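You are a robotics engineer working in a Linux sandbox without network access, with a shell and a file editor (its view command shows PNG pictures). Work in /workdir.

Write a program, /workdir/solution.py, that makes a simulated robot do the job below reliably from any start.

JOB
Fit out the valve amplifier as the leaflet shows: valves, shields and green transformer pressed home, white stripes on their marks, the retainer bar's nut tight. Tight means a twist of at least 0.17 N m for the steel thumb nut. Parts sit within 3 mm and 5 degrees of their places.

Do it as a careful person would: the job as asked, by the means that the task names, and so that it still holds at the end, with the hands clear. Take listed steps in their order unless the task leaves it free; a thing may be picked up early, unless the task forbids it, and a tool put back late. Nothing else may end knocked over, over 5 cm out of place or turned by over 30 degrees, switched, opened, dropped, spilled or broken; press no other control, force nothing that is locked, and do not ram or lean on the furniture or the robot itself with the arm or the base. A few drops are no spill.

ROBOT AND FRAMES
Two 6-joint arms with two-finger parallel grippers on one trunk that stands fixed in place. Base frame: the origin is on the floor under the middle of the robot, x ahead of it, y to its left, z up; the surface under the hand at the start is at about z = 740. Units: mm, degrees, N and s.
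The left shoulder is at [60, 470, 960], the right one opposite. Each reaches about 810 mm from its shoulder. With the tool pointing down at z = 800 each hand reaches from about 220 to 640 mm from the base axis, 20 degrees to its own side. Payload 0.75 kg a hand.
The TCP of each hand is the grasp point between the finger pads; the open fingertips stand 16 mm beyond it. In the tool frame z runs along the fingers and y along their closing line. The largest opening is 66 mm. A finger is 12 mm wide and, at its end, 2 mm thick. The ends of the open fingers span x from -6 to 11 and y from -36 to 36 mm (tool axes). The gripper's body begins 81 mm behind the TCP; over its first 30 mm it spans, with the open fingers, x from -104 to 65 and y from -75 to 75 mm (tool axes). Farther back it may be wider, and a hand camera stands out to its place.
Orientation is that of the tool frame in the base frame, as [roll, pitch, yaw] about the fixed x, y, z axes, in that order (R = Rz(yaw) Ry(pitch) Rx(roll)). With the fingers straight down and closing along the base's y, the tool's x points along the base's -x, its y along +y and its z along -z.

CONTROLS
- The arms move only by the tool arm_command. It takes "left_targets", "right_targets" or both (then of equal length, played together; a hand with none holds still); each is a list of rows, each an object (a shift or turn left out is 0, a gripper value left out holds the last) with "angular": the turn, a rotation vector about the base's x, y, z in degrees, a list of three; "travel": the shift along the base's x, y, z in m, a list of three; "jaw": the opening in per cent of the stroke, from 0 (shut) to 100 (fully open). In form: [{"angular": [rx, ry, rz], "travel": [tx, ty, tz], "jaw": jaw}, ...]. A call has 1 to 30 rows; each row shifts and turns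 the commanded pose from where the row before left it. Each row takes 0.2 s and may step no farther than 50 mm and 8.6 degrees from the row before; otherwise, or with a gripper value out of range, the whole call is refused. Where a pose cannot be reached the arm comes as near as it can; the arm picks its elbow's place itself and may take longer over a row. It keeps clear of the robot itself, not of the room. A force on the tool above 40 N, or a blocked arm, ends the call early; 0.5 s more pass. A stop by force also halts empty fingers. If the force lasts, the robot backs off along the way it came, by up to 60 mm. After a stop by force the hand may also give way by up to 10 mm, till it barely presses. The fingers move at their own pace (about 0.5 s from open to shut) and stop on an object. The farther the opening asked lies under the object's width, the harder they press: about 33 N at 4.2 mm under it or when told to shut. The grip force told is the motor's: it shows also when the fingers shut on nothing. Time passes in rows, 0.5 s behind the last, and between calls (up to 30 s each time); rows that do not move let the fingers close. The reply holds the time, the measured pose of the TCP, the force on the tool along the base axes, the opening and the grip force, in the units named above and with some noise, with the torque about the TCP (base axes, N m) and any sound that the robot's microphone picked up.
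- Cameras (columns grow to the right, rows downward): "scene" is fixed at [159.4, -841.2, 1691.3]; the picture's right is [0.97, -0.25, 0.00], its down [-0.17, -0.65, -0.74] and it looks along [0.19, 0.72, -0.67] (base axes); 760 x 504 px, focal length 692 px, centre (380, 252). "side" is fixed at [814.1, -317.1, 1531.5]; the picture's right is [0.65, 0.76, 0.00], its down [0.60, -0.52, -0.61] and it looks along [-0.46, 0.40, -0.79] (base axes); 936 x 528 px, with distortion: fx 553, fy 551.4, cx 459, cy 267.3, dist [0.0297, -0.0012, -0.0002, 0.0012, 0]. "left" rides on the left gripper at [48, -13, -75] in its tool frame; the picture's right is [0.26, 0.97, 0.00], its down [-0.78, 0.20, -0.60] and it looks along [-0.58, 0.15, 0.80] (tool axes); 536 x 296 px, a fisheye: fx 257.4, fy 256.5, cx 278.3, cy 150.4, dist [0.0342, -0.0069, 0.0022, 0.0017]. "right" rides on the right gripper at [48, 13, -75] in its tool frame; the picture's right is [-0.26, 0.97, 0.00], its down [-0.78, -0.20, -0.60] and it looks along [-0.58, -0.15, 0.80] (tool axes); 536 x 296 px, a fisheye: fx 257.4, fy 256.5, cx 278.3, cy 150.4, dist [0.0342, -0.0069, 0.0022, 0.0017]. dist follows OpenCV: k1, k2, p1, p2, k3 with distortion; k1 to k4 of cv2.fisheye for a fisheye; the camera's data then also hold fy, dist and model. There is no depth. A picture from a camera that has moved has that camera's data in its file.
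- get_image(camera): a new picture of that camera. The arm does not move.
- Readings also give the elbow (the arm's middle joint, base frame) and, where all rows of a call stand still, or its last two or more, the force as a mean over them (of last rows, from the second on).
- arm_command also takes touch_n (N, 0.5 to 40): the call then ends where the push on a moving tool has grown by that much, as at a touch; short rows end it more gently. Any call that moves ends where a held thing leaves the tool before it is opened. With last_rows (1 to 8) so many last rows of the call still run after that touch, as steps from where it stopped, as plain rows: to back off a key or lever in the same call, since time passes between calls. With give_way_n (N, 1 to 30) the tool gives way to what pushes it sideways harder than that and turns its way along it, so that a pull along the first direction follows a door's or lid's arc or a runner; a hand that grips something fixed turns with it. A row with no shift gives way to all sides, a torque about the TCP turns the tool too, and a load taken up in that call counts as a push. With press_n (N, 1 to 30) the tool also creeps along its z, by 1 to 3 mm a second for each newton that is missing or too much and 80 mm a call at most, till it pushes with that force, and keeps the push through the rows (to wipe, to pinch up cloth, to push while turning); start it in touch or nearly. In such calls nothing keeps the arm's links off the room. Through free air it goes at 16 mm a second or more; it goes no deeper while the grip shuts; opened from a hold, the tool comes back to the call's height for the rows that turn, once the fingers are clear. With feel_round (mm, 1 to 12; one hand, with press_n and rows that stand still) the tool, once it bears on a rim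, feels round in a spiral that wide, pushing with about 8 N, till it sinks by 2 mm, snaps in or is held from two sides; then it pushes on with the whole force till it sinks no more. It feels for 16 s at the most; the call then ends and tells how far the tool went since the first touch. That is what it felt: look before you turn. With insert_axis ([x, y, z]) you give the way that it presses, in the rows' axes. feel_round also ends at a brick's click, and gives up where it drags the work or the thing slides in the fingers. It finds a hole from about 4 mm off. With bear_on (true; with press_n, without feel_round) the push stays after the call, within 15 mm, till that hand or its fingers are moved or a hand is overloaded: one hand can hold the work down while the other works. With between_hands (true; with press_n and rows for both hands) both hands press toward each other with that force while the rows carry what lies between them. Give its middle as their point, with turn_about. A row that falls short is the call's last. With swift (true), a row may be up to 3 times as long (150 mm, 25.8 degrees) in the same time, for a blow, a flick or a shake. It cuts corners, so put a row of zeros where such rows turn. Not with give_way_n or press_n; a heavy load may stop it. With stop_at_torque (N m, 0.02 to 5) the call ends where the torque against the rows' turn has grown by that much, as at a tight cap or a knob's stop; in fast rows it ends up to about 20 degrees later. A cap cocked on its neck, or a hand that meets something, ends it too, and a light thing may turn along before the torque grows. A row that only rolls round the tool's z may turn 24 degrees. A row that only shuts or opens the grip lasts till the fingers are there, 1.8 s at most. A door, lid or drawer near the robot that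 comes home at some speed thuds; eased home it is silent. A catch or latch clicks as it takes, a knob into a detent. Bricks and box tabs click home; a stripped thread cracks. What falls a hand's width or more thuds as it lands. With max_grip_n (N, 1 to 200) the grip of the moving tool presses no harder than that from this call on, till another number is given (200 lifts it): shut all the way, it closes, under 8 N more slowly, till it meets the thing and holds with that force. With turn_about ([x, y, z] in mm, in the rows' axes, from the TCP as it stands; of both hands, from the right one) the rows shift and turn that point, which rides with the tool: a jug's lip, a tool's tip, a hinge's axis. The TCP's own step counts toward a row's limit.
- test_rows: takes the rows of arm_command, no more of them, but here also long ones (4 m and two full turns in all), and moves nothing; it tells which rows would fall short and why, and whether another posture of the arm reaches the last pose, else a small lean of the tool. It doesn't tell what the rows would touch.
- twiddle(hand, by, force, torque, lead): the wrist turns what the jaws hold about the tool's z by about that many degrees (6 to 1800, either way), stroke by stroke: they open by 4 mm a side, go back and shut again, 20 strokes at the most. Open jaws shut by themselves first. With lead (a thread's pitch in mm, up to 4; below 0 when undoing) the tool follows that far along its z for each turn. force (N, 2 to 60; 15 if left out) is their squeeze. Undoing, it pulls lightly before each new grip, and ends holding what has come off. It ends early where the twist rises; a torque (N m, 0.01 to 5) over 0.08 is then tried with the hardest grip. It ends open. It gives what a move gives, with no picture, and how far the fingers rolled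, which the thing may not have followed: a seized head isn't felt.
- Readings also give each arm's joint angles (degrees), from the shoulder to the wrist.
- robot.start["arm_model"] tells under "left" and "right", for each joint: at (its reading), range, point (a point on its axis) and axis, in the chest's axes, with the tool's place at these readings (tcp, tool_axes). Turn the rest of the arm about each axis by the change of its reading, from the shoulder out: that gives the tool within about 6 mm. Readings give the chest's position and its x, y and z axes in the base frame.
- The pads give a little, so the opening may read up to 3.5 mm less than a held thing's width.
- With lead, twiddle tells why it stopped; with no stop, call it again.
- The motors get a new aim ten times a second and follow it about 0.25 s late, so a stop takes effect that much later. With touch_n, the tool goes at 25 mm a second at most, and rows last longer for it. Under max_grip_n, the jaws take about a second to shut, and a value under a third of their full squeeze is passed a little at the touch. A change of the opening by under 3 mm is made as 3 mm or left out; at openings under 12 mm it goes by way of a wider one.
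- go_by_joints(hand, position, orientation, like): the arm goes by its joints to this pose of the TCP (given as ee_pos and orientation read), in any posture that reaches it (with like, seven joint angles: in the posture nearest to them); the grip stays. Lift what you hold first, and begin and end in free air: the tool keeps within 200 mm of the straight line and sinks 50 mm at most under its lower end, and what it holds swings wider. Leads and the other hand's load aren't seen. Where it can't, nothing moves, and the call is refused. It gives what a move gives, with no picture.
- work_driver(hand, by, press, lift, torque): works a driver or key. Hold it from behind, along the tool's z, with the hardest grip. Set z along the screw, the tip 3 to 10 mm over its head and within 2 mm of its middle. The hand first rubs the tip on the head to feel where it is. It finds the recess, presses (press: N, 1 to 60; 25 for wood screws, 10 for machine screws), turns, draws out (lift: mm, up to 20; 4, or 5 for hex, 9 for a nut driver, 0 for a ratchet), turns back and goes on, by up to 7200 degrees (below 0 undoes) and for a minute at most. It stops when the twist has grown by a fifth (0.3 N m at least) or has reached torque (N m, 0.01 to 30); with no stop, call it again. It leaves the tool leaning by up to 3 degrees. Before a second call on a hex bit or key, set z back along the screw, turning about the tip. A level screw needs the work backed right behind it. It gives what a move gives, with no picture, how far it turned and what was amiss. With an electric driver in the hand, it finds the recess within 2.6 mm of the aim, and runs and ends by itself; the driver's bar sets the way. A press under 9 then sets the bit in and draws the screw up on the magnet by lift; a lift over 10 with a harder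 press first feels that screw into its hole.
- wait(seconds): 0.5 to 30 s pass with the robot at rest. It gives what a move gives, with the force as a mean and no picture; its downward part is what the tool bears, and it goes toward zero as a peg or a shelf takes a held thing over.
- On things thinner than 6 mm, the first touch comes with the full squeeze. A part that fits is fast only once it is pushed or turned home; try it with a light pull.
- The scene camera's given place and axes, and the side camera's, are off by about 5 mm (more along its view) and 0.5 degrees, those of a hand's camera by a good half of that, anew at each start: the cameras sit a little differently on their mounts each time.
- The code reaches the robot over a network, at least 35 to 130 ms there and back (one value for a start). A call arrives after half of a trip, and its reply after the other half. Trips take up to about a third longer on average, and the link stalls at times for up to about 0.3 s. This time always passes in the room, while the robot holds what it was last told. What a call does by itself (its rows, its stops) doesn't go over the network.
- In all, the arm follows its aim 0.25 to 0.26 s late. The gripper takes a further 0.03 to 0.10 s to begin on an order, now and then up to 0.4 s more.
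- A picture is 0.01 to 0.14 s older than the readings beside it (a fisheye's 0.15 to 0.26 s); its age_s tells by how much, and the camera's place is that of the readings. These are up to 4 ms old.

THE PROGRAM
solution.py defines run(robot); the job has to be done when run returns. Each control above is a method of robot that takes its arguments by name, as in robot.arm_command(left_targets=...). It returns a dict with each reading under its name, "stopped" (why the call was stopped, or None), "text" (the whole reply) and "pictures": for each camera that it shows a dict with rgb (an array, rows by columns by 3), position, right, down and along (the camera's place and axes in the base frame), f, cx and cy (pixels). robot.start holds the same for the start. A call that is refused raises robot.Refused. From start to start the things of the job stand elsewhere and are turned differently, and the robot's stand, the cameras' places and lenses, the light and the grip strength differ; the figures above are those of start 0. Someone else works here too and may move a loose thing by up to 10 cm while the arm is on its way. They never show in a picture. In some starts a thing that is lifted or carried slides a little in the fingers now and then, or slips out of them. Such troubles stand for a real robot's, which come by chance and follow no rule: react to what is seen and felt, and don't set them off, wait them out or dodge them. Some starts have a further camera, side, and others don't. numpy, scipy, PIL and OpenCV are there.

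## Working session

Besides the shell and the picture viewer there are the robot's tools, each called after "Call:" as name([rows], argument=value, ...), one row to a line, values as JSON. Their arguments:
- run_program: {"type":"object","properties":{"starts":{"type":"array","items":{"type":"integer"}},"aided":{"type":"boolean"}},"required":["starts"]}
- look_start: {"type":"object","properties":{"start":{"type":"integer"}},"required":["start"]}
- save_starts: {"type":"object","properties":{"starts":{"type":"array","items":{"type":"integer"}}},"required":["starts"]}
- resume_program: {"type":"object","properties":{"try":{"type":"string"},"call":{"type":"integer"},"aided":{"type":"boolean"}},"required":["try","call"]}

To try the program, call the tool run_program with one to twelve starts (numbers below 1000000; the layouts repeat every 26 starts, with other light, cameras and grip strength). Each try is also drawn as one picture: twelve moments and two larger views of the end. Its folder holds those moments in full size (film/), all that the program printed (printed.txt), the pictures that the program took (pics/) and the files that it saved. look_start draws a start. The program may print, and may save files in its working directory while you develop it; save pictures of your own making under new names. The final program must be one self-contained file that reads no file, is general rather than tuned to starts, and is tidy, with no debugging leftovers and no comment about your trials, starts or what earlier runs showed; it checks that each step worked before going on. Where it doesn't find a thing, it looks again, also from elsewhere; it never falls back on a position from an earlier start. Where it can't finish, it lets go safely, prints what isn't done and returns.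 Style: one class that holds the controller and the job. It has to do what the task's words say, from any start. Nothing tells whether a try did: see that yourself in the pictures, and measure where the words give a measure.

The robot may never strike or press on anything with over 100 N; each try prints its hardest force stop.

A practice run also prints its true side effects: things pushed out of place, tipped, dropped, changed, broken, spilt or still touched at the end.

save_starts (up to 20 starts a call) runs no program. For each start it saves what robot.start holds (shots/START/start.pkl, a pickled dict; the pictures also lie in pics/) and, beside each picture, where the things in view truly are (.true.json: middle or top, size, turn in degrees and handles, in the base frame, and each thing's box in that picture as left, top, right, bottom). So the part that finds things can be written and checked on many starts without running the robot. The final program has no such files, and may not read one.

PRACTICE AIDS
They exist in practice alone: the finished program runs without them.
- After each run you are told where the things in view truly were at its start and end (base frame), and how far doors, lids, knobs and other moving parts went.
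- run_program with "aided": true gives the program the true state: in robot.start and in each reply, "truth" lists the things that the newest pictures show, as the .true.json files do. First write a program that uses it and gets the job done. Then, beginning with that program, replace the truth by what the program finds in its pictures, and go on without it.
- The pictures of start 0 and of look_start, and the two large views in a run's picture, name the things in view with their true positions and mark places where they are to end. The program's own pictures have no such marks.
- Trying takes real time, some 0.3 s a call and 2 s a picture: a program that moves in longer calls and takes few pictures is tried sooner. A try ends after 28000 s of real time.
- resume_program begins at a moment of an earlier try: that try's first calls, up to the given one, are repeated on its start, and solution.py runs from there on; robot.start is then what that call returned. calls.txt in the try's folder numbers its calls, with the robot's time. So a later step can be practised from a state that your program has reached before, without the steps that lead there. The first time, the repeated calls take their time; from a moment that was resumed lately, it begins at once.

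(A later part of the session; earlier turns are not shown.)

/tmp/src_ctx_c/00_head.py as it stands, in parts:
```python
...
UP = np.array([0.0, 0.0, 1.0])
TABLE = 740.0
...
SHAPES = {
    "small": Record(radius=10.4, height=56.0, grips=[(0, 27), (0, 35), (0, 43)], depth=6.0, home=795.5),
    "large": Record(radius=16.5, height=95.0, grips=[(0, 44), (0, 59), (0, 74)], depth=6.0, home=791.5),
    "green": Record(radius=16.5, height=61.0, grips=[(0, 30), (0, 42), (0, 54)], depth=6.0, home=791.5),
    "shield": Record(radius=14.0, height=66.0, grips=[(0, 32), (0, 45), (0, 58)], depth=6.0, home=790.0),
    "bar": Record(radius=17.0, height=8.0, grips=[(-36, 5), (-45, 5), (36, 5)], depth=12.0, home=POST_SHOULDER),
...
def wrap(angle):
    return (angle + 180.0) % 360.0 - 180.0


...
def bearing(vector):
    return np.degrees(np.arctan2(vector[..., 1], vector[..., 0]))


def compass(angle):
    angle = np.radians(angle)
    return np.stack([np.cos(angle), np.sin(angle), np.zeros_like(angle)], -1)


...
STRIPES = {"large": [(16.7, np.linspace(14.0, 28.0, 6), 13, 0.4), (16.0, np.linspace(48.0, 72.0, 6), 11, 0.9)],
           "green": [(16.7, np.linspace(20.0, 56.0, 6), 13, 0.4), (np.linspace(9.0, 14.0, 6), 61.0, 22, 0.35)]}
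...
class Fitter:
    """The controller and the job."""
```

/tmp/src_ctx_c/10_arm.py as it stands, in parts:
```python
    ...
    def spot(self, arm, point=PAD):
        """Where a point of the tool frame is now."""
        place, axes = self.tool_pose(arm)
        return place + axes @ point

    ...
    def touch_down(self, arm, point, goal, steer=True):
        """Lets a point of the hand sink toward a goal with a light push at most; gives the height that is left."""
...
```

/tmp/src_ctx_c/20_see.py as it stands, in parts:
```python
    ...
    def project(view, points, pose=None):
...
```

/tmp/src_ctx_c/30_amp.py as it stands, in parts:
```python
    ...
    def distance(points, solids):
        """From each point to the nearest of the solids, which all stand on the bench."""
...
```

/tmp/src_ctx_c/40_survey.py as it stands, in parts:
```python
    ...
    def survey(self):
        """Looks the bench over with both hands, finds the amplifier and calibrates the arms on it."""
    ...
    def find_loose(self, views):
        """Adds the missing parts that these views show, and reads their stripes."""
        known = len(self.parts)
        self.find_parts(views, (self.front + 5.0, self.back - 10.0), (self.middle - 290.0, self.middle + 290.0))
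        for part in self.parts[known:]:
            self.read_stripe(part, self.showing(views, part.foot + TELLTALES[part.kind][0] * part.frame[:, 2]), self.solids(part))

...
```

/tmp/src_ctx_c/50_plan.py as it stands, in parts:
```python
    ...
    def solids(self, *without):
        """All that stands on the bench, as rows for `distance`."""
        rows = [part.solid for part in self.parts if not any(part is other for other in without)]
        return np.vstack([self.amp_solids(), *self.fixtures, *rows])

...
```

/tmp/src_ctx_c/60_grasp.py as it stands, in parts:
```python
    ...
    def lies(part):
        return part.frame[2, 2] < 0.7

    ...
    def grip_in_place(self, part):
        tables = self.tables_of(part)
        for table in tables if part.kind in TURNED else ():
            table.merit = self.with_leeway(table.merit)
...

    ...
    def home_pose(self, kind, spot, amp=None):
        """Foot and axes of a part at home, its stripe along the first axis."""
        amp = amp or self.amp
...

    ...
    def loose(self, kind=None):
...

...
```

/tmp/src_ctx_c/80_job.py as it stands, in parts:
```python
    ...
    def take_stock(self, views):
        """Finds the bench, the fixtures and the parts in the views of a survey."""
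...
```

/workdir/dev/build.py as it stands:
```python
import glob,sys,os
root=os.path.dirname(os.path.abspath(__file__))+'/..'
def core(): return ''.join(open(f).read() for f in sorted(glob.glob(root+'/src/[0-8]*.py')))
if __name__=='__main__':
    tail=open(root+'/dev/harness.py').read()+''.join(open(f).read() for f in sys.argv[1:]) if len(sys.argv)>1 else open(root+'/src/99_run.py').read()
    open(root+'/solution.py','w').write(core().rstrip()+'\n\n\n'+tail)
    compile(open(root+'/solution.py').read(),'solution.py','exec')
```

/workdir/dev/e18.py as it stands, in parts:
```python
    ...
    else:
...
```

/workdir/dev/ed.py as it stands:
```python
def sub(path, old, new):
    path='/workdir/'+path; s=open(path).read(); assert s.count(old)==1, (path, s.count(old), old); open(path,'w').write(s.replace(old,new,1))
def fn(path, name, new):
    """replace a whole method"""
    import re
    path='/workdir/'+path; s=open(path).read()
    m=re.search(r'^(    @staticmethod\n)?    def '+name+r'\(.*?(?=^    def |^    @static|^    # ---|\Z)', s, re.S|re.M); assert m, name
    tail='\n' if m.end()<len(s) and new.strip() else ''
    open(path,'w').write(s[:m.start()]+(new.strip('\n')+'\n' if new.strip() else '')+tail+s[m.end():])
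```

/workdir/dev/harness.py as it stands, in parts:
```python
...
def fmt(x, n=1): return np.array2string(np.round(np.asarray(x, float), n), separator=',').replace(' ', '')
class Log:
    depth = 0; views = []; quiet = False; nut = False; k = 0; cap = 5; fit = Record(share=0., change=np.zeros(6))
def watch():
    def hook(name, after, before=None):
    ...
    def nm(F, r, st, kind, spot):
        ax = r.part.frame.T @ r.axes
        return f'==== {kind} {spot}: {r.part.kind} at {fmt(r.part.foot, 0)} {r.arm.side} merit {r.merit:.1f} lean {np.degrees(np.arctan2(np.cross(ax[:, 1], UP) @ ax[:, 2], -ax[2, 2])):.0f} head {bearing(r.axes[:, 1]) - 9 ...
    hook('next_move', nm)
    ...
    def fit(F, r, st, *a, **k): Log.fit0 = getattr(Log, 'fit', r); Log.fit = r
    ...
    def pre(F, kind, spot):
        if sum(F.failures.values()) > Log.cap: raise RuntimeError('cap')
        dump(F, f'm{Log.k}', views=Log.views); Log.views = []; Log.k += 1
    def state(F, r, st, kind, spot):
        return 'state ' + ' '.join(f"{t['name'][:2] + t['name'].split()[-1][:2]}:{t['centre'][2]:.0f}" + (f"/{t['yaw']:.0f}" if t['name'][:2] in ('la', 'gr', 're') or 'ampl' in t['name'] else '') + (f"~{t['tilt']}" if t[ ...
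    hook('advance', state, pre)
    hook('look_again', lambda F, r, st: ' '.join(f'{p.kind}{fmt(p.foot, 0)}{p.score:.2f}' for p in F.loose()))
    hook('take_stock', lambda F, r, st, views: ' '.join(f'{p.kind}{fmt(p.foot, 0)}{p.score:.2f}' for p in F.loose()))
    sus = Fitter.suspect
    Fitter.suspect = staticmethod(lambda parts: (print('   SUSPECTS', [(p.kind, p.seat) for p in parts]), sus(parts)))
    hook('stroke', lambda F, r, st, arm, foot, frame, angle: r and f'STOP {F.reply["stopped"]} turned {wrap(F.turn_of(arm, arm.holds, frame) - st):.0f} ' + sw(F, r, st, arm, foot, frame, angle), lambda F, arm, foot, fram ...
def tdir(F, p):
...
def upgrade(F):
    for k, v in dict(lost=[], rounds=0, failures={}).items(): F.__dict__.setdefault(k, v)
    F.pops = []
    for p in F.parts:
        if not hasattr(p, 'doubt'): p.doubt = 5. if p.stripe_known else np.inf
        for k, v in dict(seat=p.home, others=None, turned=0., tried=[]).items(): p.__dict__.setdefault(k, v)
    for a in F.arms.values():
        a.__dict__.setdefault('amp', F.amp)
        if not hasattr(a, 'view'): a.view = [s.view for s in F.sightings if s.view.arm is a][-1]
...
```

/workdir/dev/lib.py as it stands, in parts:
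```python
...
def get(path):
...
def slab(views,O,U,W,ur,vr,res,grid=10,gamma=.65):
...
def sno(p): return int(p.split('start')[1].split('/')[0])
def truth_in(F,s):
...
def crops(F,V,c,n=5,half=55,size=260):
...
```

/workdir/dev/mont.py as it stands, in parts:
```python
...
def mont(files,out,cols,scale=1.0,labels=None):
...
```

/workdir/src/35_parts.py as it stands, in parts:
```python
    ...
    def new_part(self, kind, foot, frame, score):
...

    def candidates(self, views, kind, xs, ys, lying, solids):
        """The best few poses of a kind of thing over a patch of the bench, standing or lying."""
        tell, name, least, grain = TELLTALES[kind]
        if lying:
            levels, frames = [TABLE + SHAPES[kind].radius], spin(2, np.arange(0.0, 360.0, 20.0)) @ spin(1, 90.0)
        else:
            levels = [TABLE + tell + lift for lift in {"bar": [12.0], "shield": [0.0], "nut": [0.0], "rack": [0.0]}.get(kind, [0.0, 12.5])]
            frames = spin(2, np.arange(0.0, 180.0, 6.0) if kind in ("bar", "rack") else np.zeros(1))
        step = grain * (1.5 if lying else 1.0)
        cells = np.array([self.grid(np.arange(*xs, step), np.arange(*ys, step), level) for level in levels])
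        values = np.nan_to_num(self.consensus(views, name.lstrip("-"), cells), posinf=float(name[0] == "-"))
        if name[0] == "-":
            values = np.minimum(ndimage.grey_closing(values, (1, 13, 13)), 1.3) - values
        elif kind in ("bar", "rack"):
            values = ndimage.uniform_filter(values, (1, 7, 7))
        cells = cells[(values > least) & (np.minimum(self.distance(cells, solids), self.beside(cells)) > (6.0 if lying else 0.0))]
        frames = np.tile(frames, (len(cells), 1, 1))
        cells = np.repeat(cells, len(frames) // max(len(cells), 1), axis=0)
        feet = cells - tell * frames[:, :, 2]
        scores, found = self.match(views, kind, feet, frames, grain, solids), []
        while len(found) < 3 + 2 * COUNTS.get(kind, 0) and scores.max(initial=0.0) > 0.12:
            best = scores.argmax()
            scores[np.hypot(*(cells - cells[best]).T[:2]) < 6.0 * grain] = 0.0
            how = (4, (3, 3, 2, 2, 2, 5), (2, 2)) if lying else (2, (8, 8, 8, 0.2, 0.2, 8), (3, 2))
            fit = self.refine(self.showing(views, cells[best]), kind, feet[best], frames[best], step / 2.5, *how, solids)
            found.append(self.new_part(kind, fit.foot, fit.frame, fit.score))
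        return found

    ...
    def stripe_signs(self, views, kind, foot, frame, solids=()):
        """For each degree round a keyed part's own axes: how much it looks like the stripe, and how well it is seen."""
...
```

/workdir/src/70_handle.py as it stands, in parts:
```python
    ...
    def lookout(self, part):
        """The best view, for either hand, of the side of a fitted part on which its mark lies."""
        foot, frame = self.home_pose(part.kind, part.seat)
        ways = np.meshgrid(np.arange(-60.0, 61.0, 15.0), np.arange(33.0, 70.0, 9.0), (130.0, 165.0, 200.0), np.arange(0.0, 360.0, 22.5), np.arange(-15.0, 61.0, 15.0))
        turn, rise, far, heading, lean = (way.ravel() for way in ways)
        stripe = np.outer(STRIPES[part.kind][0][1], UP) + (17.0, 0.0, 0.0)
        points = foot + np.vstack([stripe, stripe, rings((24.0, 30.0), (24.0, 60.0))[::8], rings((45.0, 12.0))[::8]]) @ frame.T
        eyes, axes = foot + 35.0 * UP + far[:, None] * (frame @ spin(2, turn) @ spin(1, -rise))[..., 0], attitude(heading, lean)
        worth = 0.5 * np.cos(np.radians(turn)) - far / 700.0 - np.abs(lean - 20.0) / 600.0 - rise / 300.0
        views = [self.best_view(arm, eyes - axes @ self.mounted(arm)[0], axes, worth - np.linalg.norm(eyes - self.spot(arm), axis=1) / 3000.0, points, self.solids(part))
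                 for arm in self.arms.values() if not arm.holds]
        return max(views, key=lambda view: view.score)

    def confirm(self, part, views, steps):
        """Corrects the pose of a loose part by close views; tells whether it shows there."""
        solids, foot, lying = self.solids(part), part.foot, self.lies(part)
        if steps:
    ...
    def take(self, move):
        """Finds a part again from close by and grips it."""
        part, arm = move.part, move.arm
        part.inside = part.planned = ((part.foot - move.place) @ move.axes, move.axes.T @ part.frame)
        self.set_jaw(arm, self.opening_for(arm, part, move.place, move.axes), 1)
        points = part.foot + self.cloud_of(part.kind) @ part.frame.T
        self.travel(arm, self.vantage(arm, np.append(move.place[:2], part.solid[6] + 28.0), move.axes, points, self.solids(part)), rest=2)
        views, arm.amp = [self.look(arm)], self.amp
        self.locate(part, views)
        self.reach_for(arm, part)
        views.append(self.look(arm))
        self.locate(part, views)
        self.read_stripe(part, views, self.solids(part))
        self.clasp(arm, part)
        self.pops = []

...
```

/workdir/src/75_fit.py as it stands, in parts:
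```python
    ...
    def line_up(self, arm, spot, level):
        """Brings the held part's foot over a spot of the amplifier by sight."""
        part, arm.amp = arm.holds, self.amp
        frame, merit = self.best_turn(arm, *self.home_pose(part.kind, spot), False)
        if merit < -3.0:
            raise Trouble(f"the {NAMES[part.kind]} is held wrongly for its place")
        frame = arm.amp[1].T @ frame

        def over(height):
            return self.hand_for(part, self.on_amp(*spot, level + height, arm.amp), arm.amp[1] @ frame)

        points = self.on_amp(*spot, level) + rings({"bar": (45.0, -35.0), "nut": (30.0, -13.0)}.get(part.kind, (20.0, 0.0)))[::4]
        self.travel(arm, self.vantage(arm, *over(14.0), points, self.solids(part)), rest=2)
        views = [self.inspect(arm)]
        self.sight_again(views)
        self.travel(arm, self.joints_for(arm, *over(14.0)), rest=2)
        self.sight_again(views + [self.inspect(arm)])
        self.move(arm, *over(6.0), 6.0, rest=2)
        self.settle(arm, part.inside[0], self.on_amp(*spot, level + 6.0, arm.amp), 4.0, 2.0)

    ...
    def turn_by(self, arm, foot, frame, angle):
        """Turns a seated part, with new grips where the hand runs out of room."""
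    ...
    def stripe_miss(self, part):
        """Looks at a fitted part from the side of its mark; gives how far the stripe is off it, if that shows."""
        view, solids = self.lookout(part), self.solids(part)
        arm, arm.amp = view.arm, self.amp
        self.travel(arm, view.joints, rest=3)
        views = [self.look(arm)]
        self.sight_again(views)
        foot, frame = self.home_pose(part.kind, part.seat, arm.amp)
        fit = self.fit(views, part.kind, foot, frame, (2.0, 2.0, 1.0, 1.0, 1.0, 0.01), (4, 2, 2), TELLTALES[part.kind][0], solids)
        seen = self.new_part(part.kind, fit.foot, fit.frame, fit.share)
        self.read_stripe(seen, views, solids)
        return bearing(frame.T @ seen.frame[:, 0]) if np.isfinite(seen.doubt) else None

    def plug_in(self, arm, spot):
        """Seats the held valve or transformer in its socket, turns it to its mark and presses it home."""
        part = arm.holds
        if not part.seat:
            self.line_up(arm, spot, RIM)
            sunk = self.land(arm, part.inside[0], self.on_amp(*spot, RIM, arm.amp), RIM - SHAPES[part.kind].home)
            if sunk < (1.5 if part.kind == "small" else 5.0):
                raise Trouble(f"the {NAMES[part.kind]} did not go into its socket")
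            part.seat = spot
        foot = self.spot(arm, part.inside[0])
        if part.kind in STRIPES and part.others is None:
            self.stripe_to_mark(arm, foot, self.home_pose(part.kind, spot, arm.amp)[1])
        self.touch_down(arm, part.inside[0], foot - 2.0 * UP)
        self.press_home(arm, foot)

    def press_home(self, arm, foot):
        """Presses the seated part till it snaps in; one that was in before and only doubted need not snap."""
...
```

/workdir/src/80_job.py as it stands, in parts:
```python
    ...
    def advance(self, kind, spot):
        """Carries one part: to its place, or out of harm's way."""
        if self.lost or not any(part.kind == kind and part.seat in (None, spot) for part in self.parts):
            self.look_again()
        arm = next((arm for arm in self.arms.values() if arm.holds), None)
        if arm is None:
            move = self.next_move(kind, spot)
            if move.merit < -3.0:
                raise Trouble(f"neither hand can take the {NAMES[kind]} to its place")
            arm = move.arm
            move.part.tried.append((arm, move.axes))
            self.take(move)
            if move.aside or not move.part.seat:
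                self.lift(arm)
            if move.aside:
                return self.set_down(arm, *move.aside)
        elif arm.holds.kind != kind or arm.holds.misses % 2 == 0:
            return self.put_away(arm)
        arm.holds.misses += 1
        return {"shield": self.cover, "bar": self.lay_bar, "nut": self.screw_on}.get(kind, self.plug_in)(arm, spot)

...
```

View /tmp/m.png

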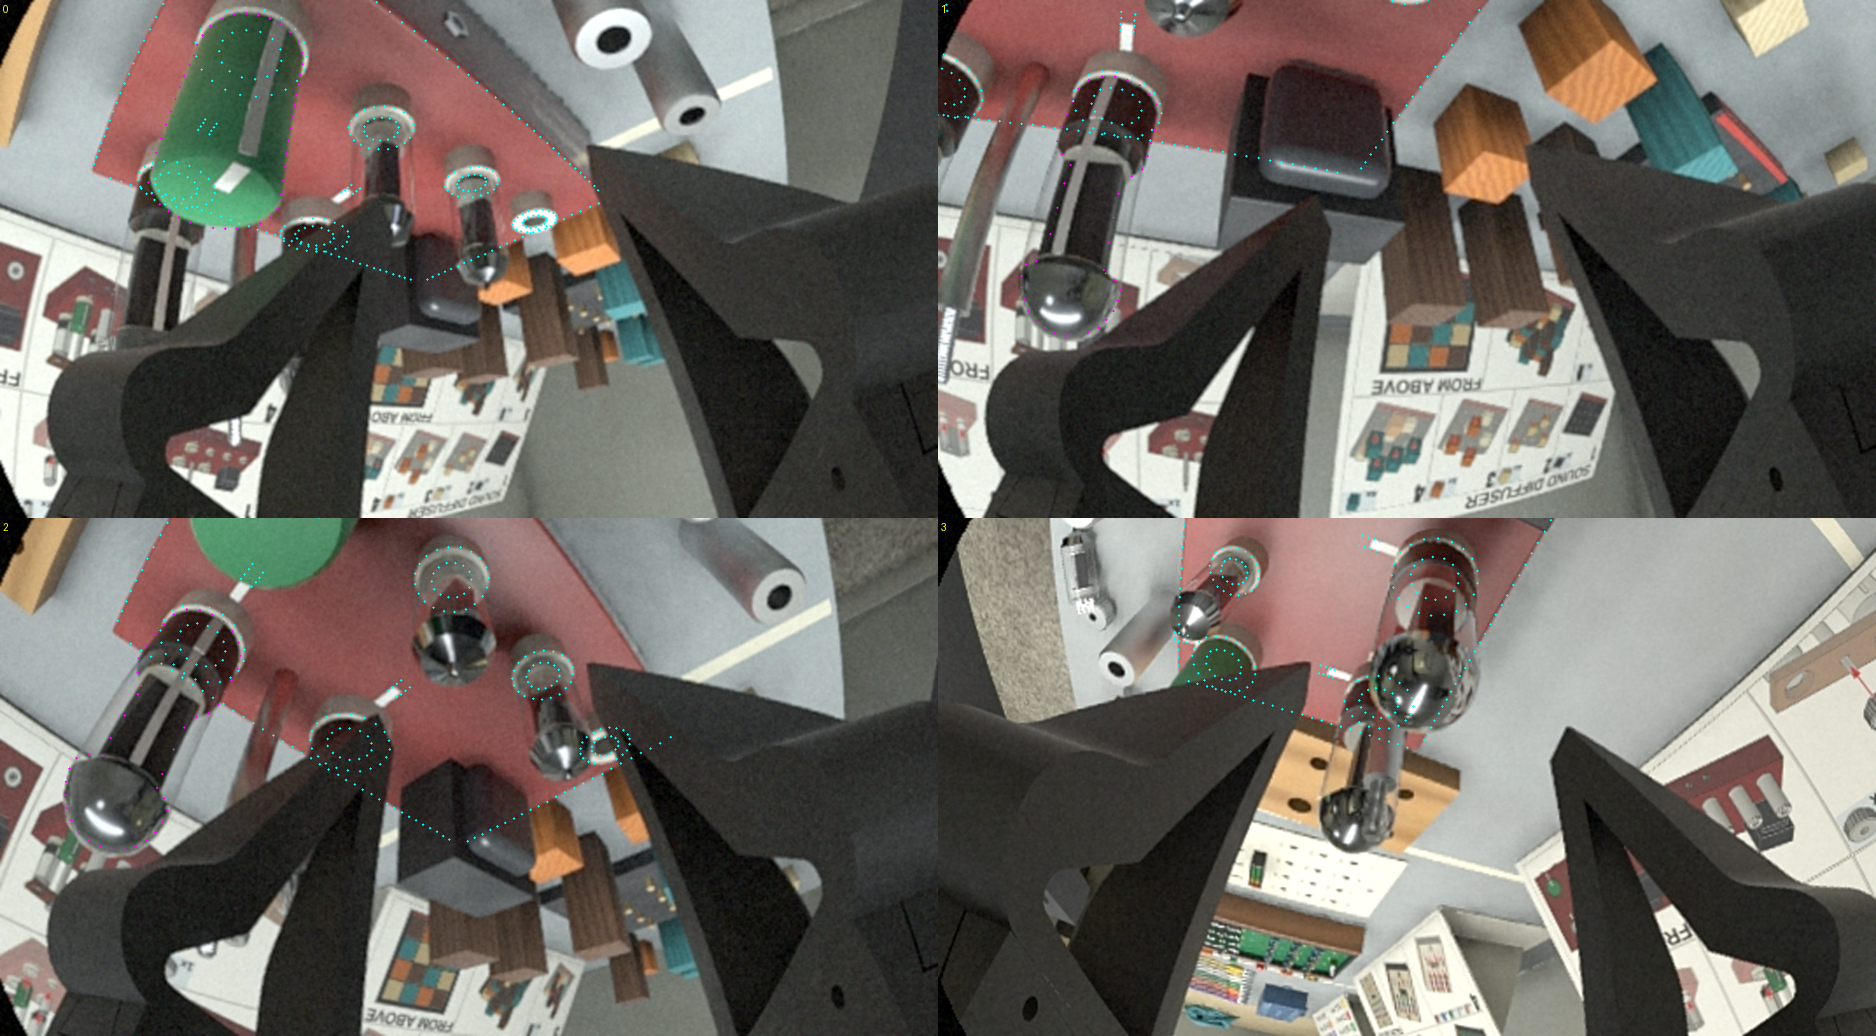

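```bash
cd /workdir/dev; export PYTHONPATH=$PYTHONPATH:.; cat > t19.py <<'E'
from lib import *
F,d=get('/workdir/runs/046_start4/x.pkl'); out=[]
for v in d['views'][:3]:
    kind,foot,frame=v.held
    a=np.arange(-100,100.1,.5); z=np.arange(80,5,-.25)
    P=foot+(16.6*compass(a)[None]+z[:,None,None]*UP)@frame.T; uv=F.project(v,P).astype(np.float32)
    im=cv2.remap(v.rgb,uv[...,0],uv[...,1],cv2.INTER_CUBIC); im=(255*(im/255.)**.6).astype(np.uint8).copy(); im[::8,200]=(0,255,255); out.append(im)
    t,w=F.stripe_signs([v],kind,foot,frame); print(kind,fmt(np.roll(t/(w+.5),15)[:31],2), fmt(np.roll(w,15)[:31:5],2), bearing((v.place-foot)@frame))
    if kind=='green':
        out.append(slab([Record(**{**v.__dict__,'rgb':v.rgb.astype(np.float32)})],foot+61*frame[:,2],frame[:,1],frame[:,0],(-20,20),(-15,20),.1,grid=5))
mont(out,'/tmp/m.png',4,1.1)
E
python3 t19.py; grep -n "green\|read_stripe\|press" ../runs/044_start4/printed.txt | sed -n 1,24p | cut -c1-150
```

```text
green [-0.04,0.,0.05,0.05,0.05,0.05,0.05,0.07,0.15,0.22,0.22,0.22,0.22,0.22,0.22,0.22,0.22,0.22,0.16,0.08,0.04,0.01,-0.04,-0.04,-0.04,-0.04,-0.04,-0.04,
-0.04,-0.04,-0.04] [1.41,1.46,1.49,1.49,1.49,1.48,1.48] 16.28126802270758
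large [-0.03,-0.04,-0.04,-0.04,-0.04,-0.04,-0.04,-0.04,-0.04,-0.04,-0.04,-0.04,-0.04,-0.03,0.02,0.08,0.18,0.22,0.22,0.22,0.22,0.22,0.22,0.22,0.12,0.04,-0.03,-0.03,
-0.03,-0.03,-0.03] [1.53,1.53,1.52,1.49,1.45,0.67,0.64] -14.18104895316067
large [-0.04,-0.04,-0.04,-0.04,-0.04,-0.04,-0.04,-0.04,-0.04,0.06,0.16,0.21,0.23,0.23,0.23,0.23,0.23,0.23,0.16,0.07,0.02,-0.02,-0.04,-0.04,-0.04,-0.04,-0.04,-0.04,
-0.04,-0.04,-0.04] [1.51,1.54,1.56,1.56,1.55,1.54,1.51] -0.04510445595747208
2:  #67 read_stripe(0) doubt 8.1 dir -158.7 true (-159.0, 0)
3:  #67 read_stripe(0) doubt 7.0 dir -100.1 true (-102.0, 0)
4:  #67 read_stripe(0) doubt inf dir -0.8 true (-125.0, 0)
5:  #67 take_stock(0) bar[314.,-210.,751.]1.11 green[393.,-202.,751.]1.19 large[579.,-44.,740.]1.19 large[627.,-194.,740.]1.12 shield[319.,23.,739.]1.
20:  #110 press(4) True [-1.3,-0.2,-2.1]
36:  #144 press(5) True [0.1,0.4,-2.1]
62:green transformer: the right arm was stopped: out of reach
72:  #258 look_again(73) bar[314.,-211.,751.]1.07 green[393.,-202.,752.]1.14 large[579.,-44.,740.]1.10 large[627.,-194.,740.]1.07 shield[319.,23.,739.
73:  #258 next_move(0) ==== green (80.0, -41.0): green at [393.,-202.,752.] right merit 10.5 lean 15 head 89 h 42 aside None t 436
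76:  #266 read_stripe(0) doubt 4.4 dir -161.2 true (-159.0, 0)
86:  #286 read_stripe(0) doubt 4.4 dir -179.3 true (-176.0, 2)
89:  #297 read_stripe(0) doubt 1.0 dir -175.5 true (-176.0, 2)
92:  #299 read_stripe(0) doubt 1.0 dir -177.6 true (-179.0, 2)
95:  #303 press(2) True [1.2,0.6,-1.2]
101:  #316 read_stripe(0) doubt 0.9 dir -123.7 true (-125.0, 0)
110:  #336 read_stripe(0) doubt 3.3 dir -100.0 true (-102.0, 0)
119:  #360 read_stripe(0) doubt 3.3 dir -52.5 true (-55.0, 0)
129:  #379 read_stripe(0) doubt 3.3 dir -103.0 true (-105.0, 2)
136:  #407 read_stripe(0) doubt 1.0 dir 158.2 true (161.0, 1)
140:  #420 read_stripe(0) doubt 1.2 dir -178.0 true (-175.0, 1)
143:  #426 press(4) True [1.1,2.3,-1.7]
149:  #441 read_stripe(0) doubt 0.9 dir -91.2 true (-92.0, 0)
160:  #464 read_stripe(0) doubt 0.9 dir -111.7 true (-112.0, 2)
165:  #479 read_stripe(0) doubt 1.1 dir -177.5 true (-178.0, 0)
```

View /tmp/m.png

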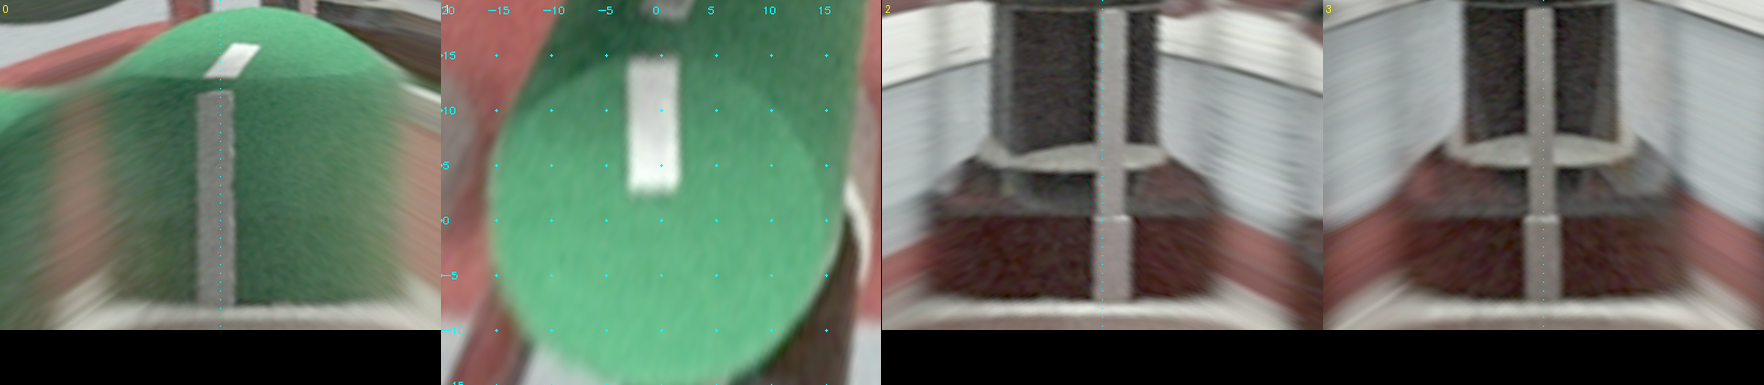

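```bash
cd /workdir/dev; export PYTHONPATH=$PYTHONPATH:.; cat > /tmp/ed3.py <<'E'
from ed import *
sub('src/75_fit.py','gives how far the stripe is off it, if that shows."""','gives how far the stripe is off it."""')
sub('src/75_fit.py','''        return bearing(frame.T @ seen.frame[:, 0]) if np.isfinite(seen.doubt) else None
''','''        return bearing(frame.T @ seen.frame[:, 0])

    def true_up(self, part):
        """Checks the stripe of a fitted part; while it is off its mark, the part is twisted loose and pressed home anew."""
        for _ in range(3):
            miss = self.stripe_miss(part)
            if abs(miss) < 2.7:
                return
            move = self.grip_in_place(part)
            self.take(move)
            arm, foot = move.arm, self.spot(move.arm, part.inside[0])
            self.turn_by(arm, foot, self.home_pose(part.kind, part.seat, arm.amp)[1], -miss)
            part.others = None
            self.touch_down(arm, part.inside[0], foot - 2.0 * UP, False)
            self.press_home(arm, foot)
''')
sub('src/75_fit.py','''        self.touch_down(arm, part.inside[0], foot - 2.0 * UP)
        self.press_home(arm, foot)
''','''        self.touch_down(arm, part.inside[0], foot - 2.0 * UP, part.kind not in STRIPES)
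        self.press_home(arm, foot)
        if part.kind in STRIPES:
            self.true_up(part)
''')
sub('src/75_fit.py','if merit < -3.0:','if merit < min(part.merit, 0.0) - 3.0:')
sub('src/70_handle.py','''        part, arm = move.part, move.arm
''','''        part, arm, move.part.merit = move.part, move.arm, move.merit
''')
sub('src/80_job.py','if move.merit < -3.0:','if move.merit < -12.5:')
sub('src/40_survey.py','''"""Adds the missing parts that these views show, and reads their stripes."""''','''"""Adds the missing parts that these views show, and reads their stripes; a part that stands high may hide the nut."""''')
sub('src/40_survey.py','''self.solids(part))

    def look_again''','''self.solids(part))
        for part in sorted(self.loose(), key=lambda part: -part.foot[2]):
            perched = part.kind != "bar" and not self.lies(part) and part.foot[2] > TABLE + 9.0 and self.distance(part.foot[None], self.fixtures)[0] > 0.0
            if perched and not any(other.kind == "nut" for other in self.parts):
                self.parts.append(self.new_part("nut", np.append(part.foot[:2], TABLE), np.eye(3), 0.0))

    def look_again''')
sub('dev/harness.py','''        ax = r.part.frame.T @ r.axes
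''','''        if r.merit < -90: return f'==== {kind} {spot}: {r.part.kind} at {fmt(r.part.foot, 0)} NO MOVE'
        ax = r.part.frame.T @ r.axes
''')
sub('dev/harness.py','''    sus = Fitter.suspect''','''    def sm(F, r, st, part):
        Log.views[-1].held = (part.kind, Log.fit.foot, Log.fit.frame); a = [t['yaw'] for t in F.robot.truth or [] if 'ampl' in t['name']]; q = tdir(F, part)
        return f'{r:.1f} fit {Log.fit.share:.2f} true {wrap(q[0] + 90 - a[0]) if a and q else None}'
    hook('stripe_miss', sm)
    sus = Fitter.suspect''')
sub('dev/harness.py','cap = 5;','cap = 6;')
sub('dev/harness.py','turned=0., tried=[])','turned=0., tried=[], merit=0.)')
E
python3 /tmp/ed3.py; cat > t20.py <<'E'
from lib import *
import resource
for p in sys.argv[1:]:
    F,d=get(glob.glob(f'/workdir/runs/{p}/survey.pkl')[0]); upgrade(F); F.parts=[];F.fixtures=[]; t0=time.process_time(); F.take_stock(d['views']); s=sno('/'+p+'/')
    T=truth_in(F,s); o=[]
    for q in F.parts:
        c=q.foot+q.frame[:,2]*SHAPES[q.kind].height/2; e=min([np.linalg.norm(t.c-c) for t in T if t.kind==q.kind] or [-1])
        o.append(f'{q.kind[:2]} {e:.0f}/{q.score:.2f}'+(f' LY{bearing(q.frame[:,2]):.0f}' if F.lies(q) else ''))
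    print(p,len(F.parts),' '.join(o),'%.0fs %.0fMB'%(time.process_time()-t0,resource.getrusage(0).ru_maxrss/1e3),flush=True)
E
python3 t20.py 044_start4 044_start1 044_start3 044_start5 > /tmp/a.txt & python3 t20.py 032_start6 032_start15 032_start17 032_start14 032_start18; wait; cat /tmp/a.txt; free -m
```

```text
032_start6 11 ba 2/1.03 gr 2/1.10 la 2/1.20 la 1/1.08 sh 2/1.19 sh 2/1.07 sh 2/1.01 sm 2/1.00 LY-53 sm 1/1.00 LY0 sm 176/0.84 LY-179 nu 2/1.03 19s 330MB
032_start15 11 ba 2/1.12 gr 2/1.28 la 3/1.20 la 2/1.18 sh 2/1.19 sh 2/1.16 sh 1/0.95 sm 3/1.20 sm 2/0.81 sm 5/0.75 LY41 nu 2/1.13 14s 346MB
032_start17 11 ba 1/1.13 gr 1/1.19 la 1/1.22 la 1/1.11 sh 1/1.22 sh 1/1.22 sh 1/1.13 sm 1/1.31 sm 1/1.12 sm 2/1.07 LY-83 nu 1/1.16 20s 374MB
032_start14 11 ba 2/1.06 gr 1/1.19 la 1/1.08 la 3/1.01 sh 1/1.20 sh 1/1.20 sh 2/1.19 sm 1/1.20 sm 1/1.00 sm 4/0.88 LY-28 nu 4/1.06 18s 374MB
032_start18 11 ba 1/1.12 gr 2/1.21 la 2/1.18 la 1/0.86 sh 1/1.08 sh 2/1.00 sh 1/0.97 sm 3/1.25 sm 0/1.10 sm 0/0.95 LY150 nu 1/1.19 23s 388MB
044_start4 11 ba 2/1.11 gr 1/1.19 la 1/1.19 la 2/1.12 sh 1/1.25 sh 2/1.24 sh 1/1.23 sm 1/1.26 sm 1/1.04 sm 1/0.99 LY108 nu 1/1.20 22s 377MB
044_start1 11 ba 4/1.10 gr 3/1.29 la 3/1.17 la 3/1.14 sh 3/1.19 sh 2/1.18 sh 2/1.13 sm 2/1.15 sm 4/1.02 sm 2/0.99 LY65 nu 2/1.05 21s 377MB
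044_start3 11 ba 3/1.07 gr 2/1.34 la 3/1.15 la 1/1.03 sh 2/1.23 sh 1/1.19 sh 1/1.13 sm 3/1.28 sm 3/1.26 sm 1/1.23 nu 5/0.00 18s 377MB
044_start5 11 ba 1/1.12 gr 1/1.21 la 1/1.13 la 2/1.05 sh 1/1.28 sh 1/1.24 sh 0/1.09 sm 1/1.18 sm 1/1.08 sm 2/0.96 nu 5/0.00 16s 377MB
               total        used        free      shared  buff/cache   available
Mem:            3984         374        3306          13         535        3610
Swap:              0           0           0
```

```bash
cd /workdir/dev; export PYTHONPATH=$PYTHONPATH:.; cat > t21.py <<'E'
from lib import *
F,d=get('/workdir/runs/032_start6/survey.pkl'); upgrade(F); F.parts=[];F.fixtures=[]; V=d['views']
c0=Fitter.candidates
def c(self,views,kind,*a):
    r=c0(self,views,kind,*a)
    if kind=='small': print(a[2],[(fmt(p.foot+28*p.frame[:,2],0),'%.0f %.2f'%(bearing(p.frame[:,2]),p.score)) for p in r])
    return r
Fitter.candidates=c
F.take_stock(V); print([fmt(t.c,0) for t in truth_in(F,6) if t.kind=='small'], F.fixtures, F.middle)
out=[]
for p in F.loose('small'): out+=crops(F,V,p.foot+28*p.frame[:,2])
mont(out,'/tmp/m.png',5,1)
E
python3 t21.py
```

```text
False [('[597.,-106.,767.]', '49 0.46'), ('[467.,286.,765.]', '-80 0.50'), ('[438.,-78.,777.]', '180 0.20'), ('[456.,-80.,774.]', '-169 0.30'), ('[627.,45.,763.]', '-133 0.50'), ('[302.,30.,775.]', '131 0.19'), ('[523.,-96.,767.]', '40 0.41'), ('[462.,-26.,772.]', '5 0.48'), ('[335.,171.,783.]', '-7 0.35')]
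True [('[406.,-139.,749.]', '0 1.00'), ('[395.,-27.,749.]', '-53 1.00'), ('[612.,-18.,751.]', '19 0.76'), ('[393.,-25.,749.]', '129 0.75'), ('[418.,-41.,751.]', '172 0.61'), ('[382.,288.,752.]', '-178 0.59'), ('[595.,-185.,744.]', '-179 0.84'), ('[710.,-203.,747.]', '94 0.61'), ('[577.,-186.,744.]', '-179 0.77')]
['[612.,-10.,750.]', '[406.,-139.,750.]', '[395.,-27.,751.]'] [array([526.12, -65.97, 171.42, 105.  ,  55.  ,   0.  , 762.  ]), array([ 340.43, -126.92,   91.86,   20.  ,   24.  ,    0.  ,  760.  ])] 46.0693860269821
```

View /tmp/m.png

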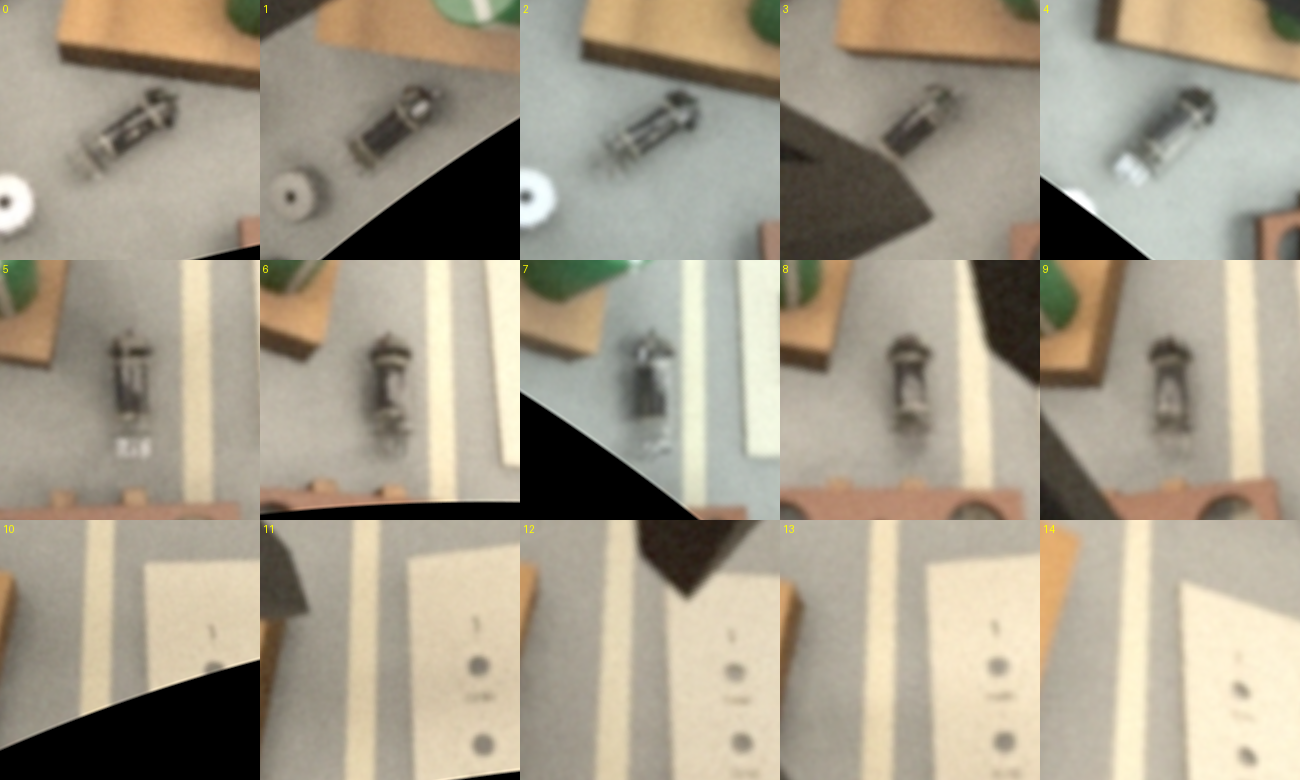

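```bash
cd /workdir/dev; export PYTHONPATH=$PYTHONPATH:.; python3 - <<'E'
from ed import *
sub('src/35_parts.py','(1, 13, 13)), 1.3) - values','(1, 13, 13)), 1.0 if kind in ("small", "large") else 1.3) - values')
E
python3 t20.py 044_start4 044_start1 044_start2 044_start8 032_start10 > /tmp/a.txt & python3 t20.py 032_start6 032_start15 032_start17 032_start14 032_start16; wait; cat /tmp/a.txt; python3 build.py e18.py
```

```text
032_start6 11 ba 2/1.03 gr 2/1.10 la 2/1.20 la 1/1.08 sh 2/1.19 sh 2/1.07 sh 2/1.01 sm 2/1.00 LY-53 sm 1/1.00 LY0 sm 8/0.76 LY19 nu 2/1.03 22s 328MB
032_start15 11 ba 2/1.12 gr 2/1.28 la 3/1.20 la 2/1.18 sh 2/1.19 sh 2/1.16 sh 1/0.95 sm 3/1.20 sm 2/0.81 sm 5/0.75 LY41 nu 2/1.13 18s 347MB
032_start17 11 ba 1/1.13 gr 1/1.19 la 1/1.22 la 1/1.11 sh 1/1.22 sh 1/1.22 sh 1/1.13 sm 1/1.31 sm 1/1.12 sm 2/1.07 LY-83 nu 1/1.16 22s 370MB
032_start14 11 ba 2/1.06 gr 1/1.19 la 1/1.08 la 3/1.01 sh 1/1.20 sh 1/1.20 sh 2/1.19 sm 1/1.20 sm 1/1.00 sm 4/0.88 LY-28 nu 4/1.06 21s 370MB
032_start16 11 ba 1/1.07 gr 1/1.30 la 2/1.14 la 0/0.90 sh 1/1.27 sh 1/1.19 sh 1/1.15 sm 2/1.27 sm 2/1.08 sm 1/1.00 nu 1/1.13 19s 370MB
044_start4 11 ba 2/1.11 gr 1/1.19 la 1/1.19 la 2/1.12 sh 1/1.25 sh 2/1.24 sh 1/1.23 sm 1/1.26 sm 1/1.04 sm 1/0.99 LY108 nu 1/1.20 28s 333MB
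044_start1 11 ba 4/1.10 gr 3/1.29 la 3/1.17 la 3/1.14 sh 3/1.19 sh 2/1.18 sh 2/1.13 sm 2/1.15 sm 4/1.02 sm 2/0.99 LY65 nu 2/1.05 22s 348MB
044_start2 11 ba 1/1.06 gr 1/1.18 la 2/1.20 la 2/1.12 sh 1/1.25 sh 1/1.19 sh 1/1.00 sm 2/1.18 sm 2/0.99 sm 2/0.90 nu 2/1.13 24s 374MB
044_start8 11 ba 1/1.02 gr 2/1.12 la 2/1.21 la 2/1.21 sh 1/1.18 sh 1/1.15 sh 1/1.12 sm 2/1.13 sm 2/1.07 sm 2/1.06 nu 1/1.16 19s 374MB
032_start10 11 ba 2/1.10 gr 3/0.99 la 1/1.16 la 1/0.98 sh 1/1.22 sh 1/1.14 sh 2/1.10 sm 1/1.16 sm 1/1.11 sm 1/0.96 nu 1/1.02 21s 374MB
```

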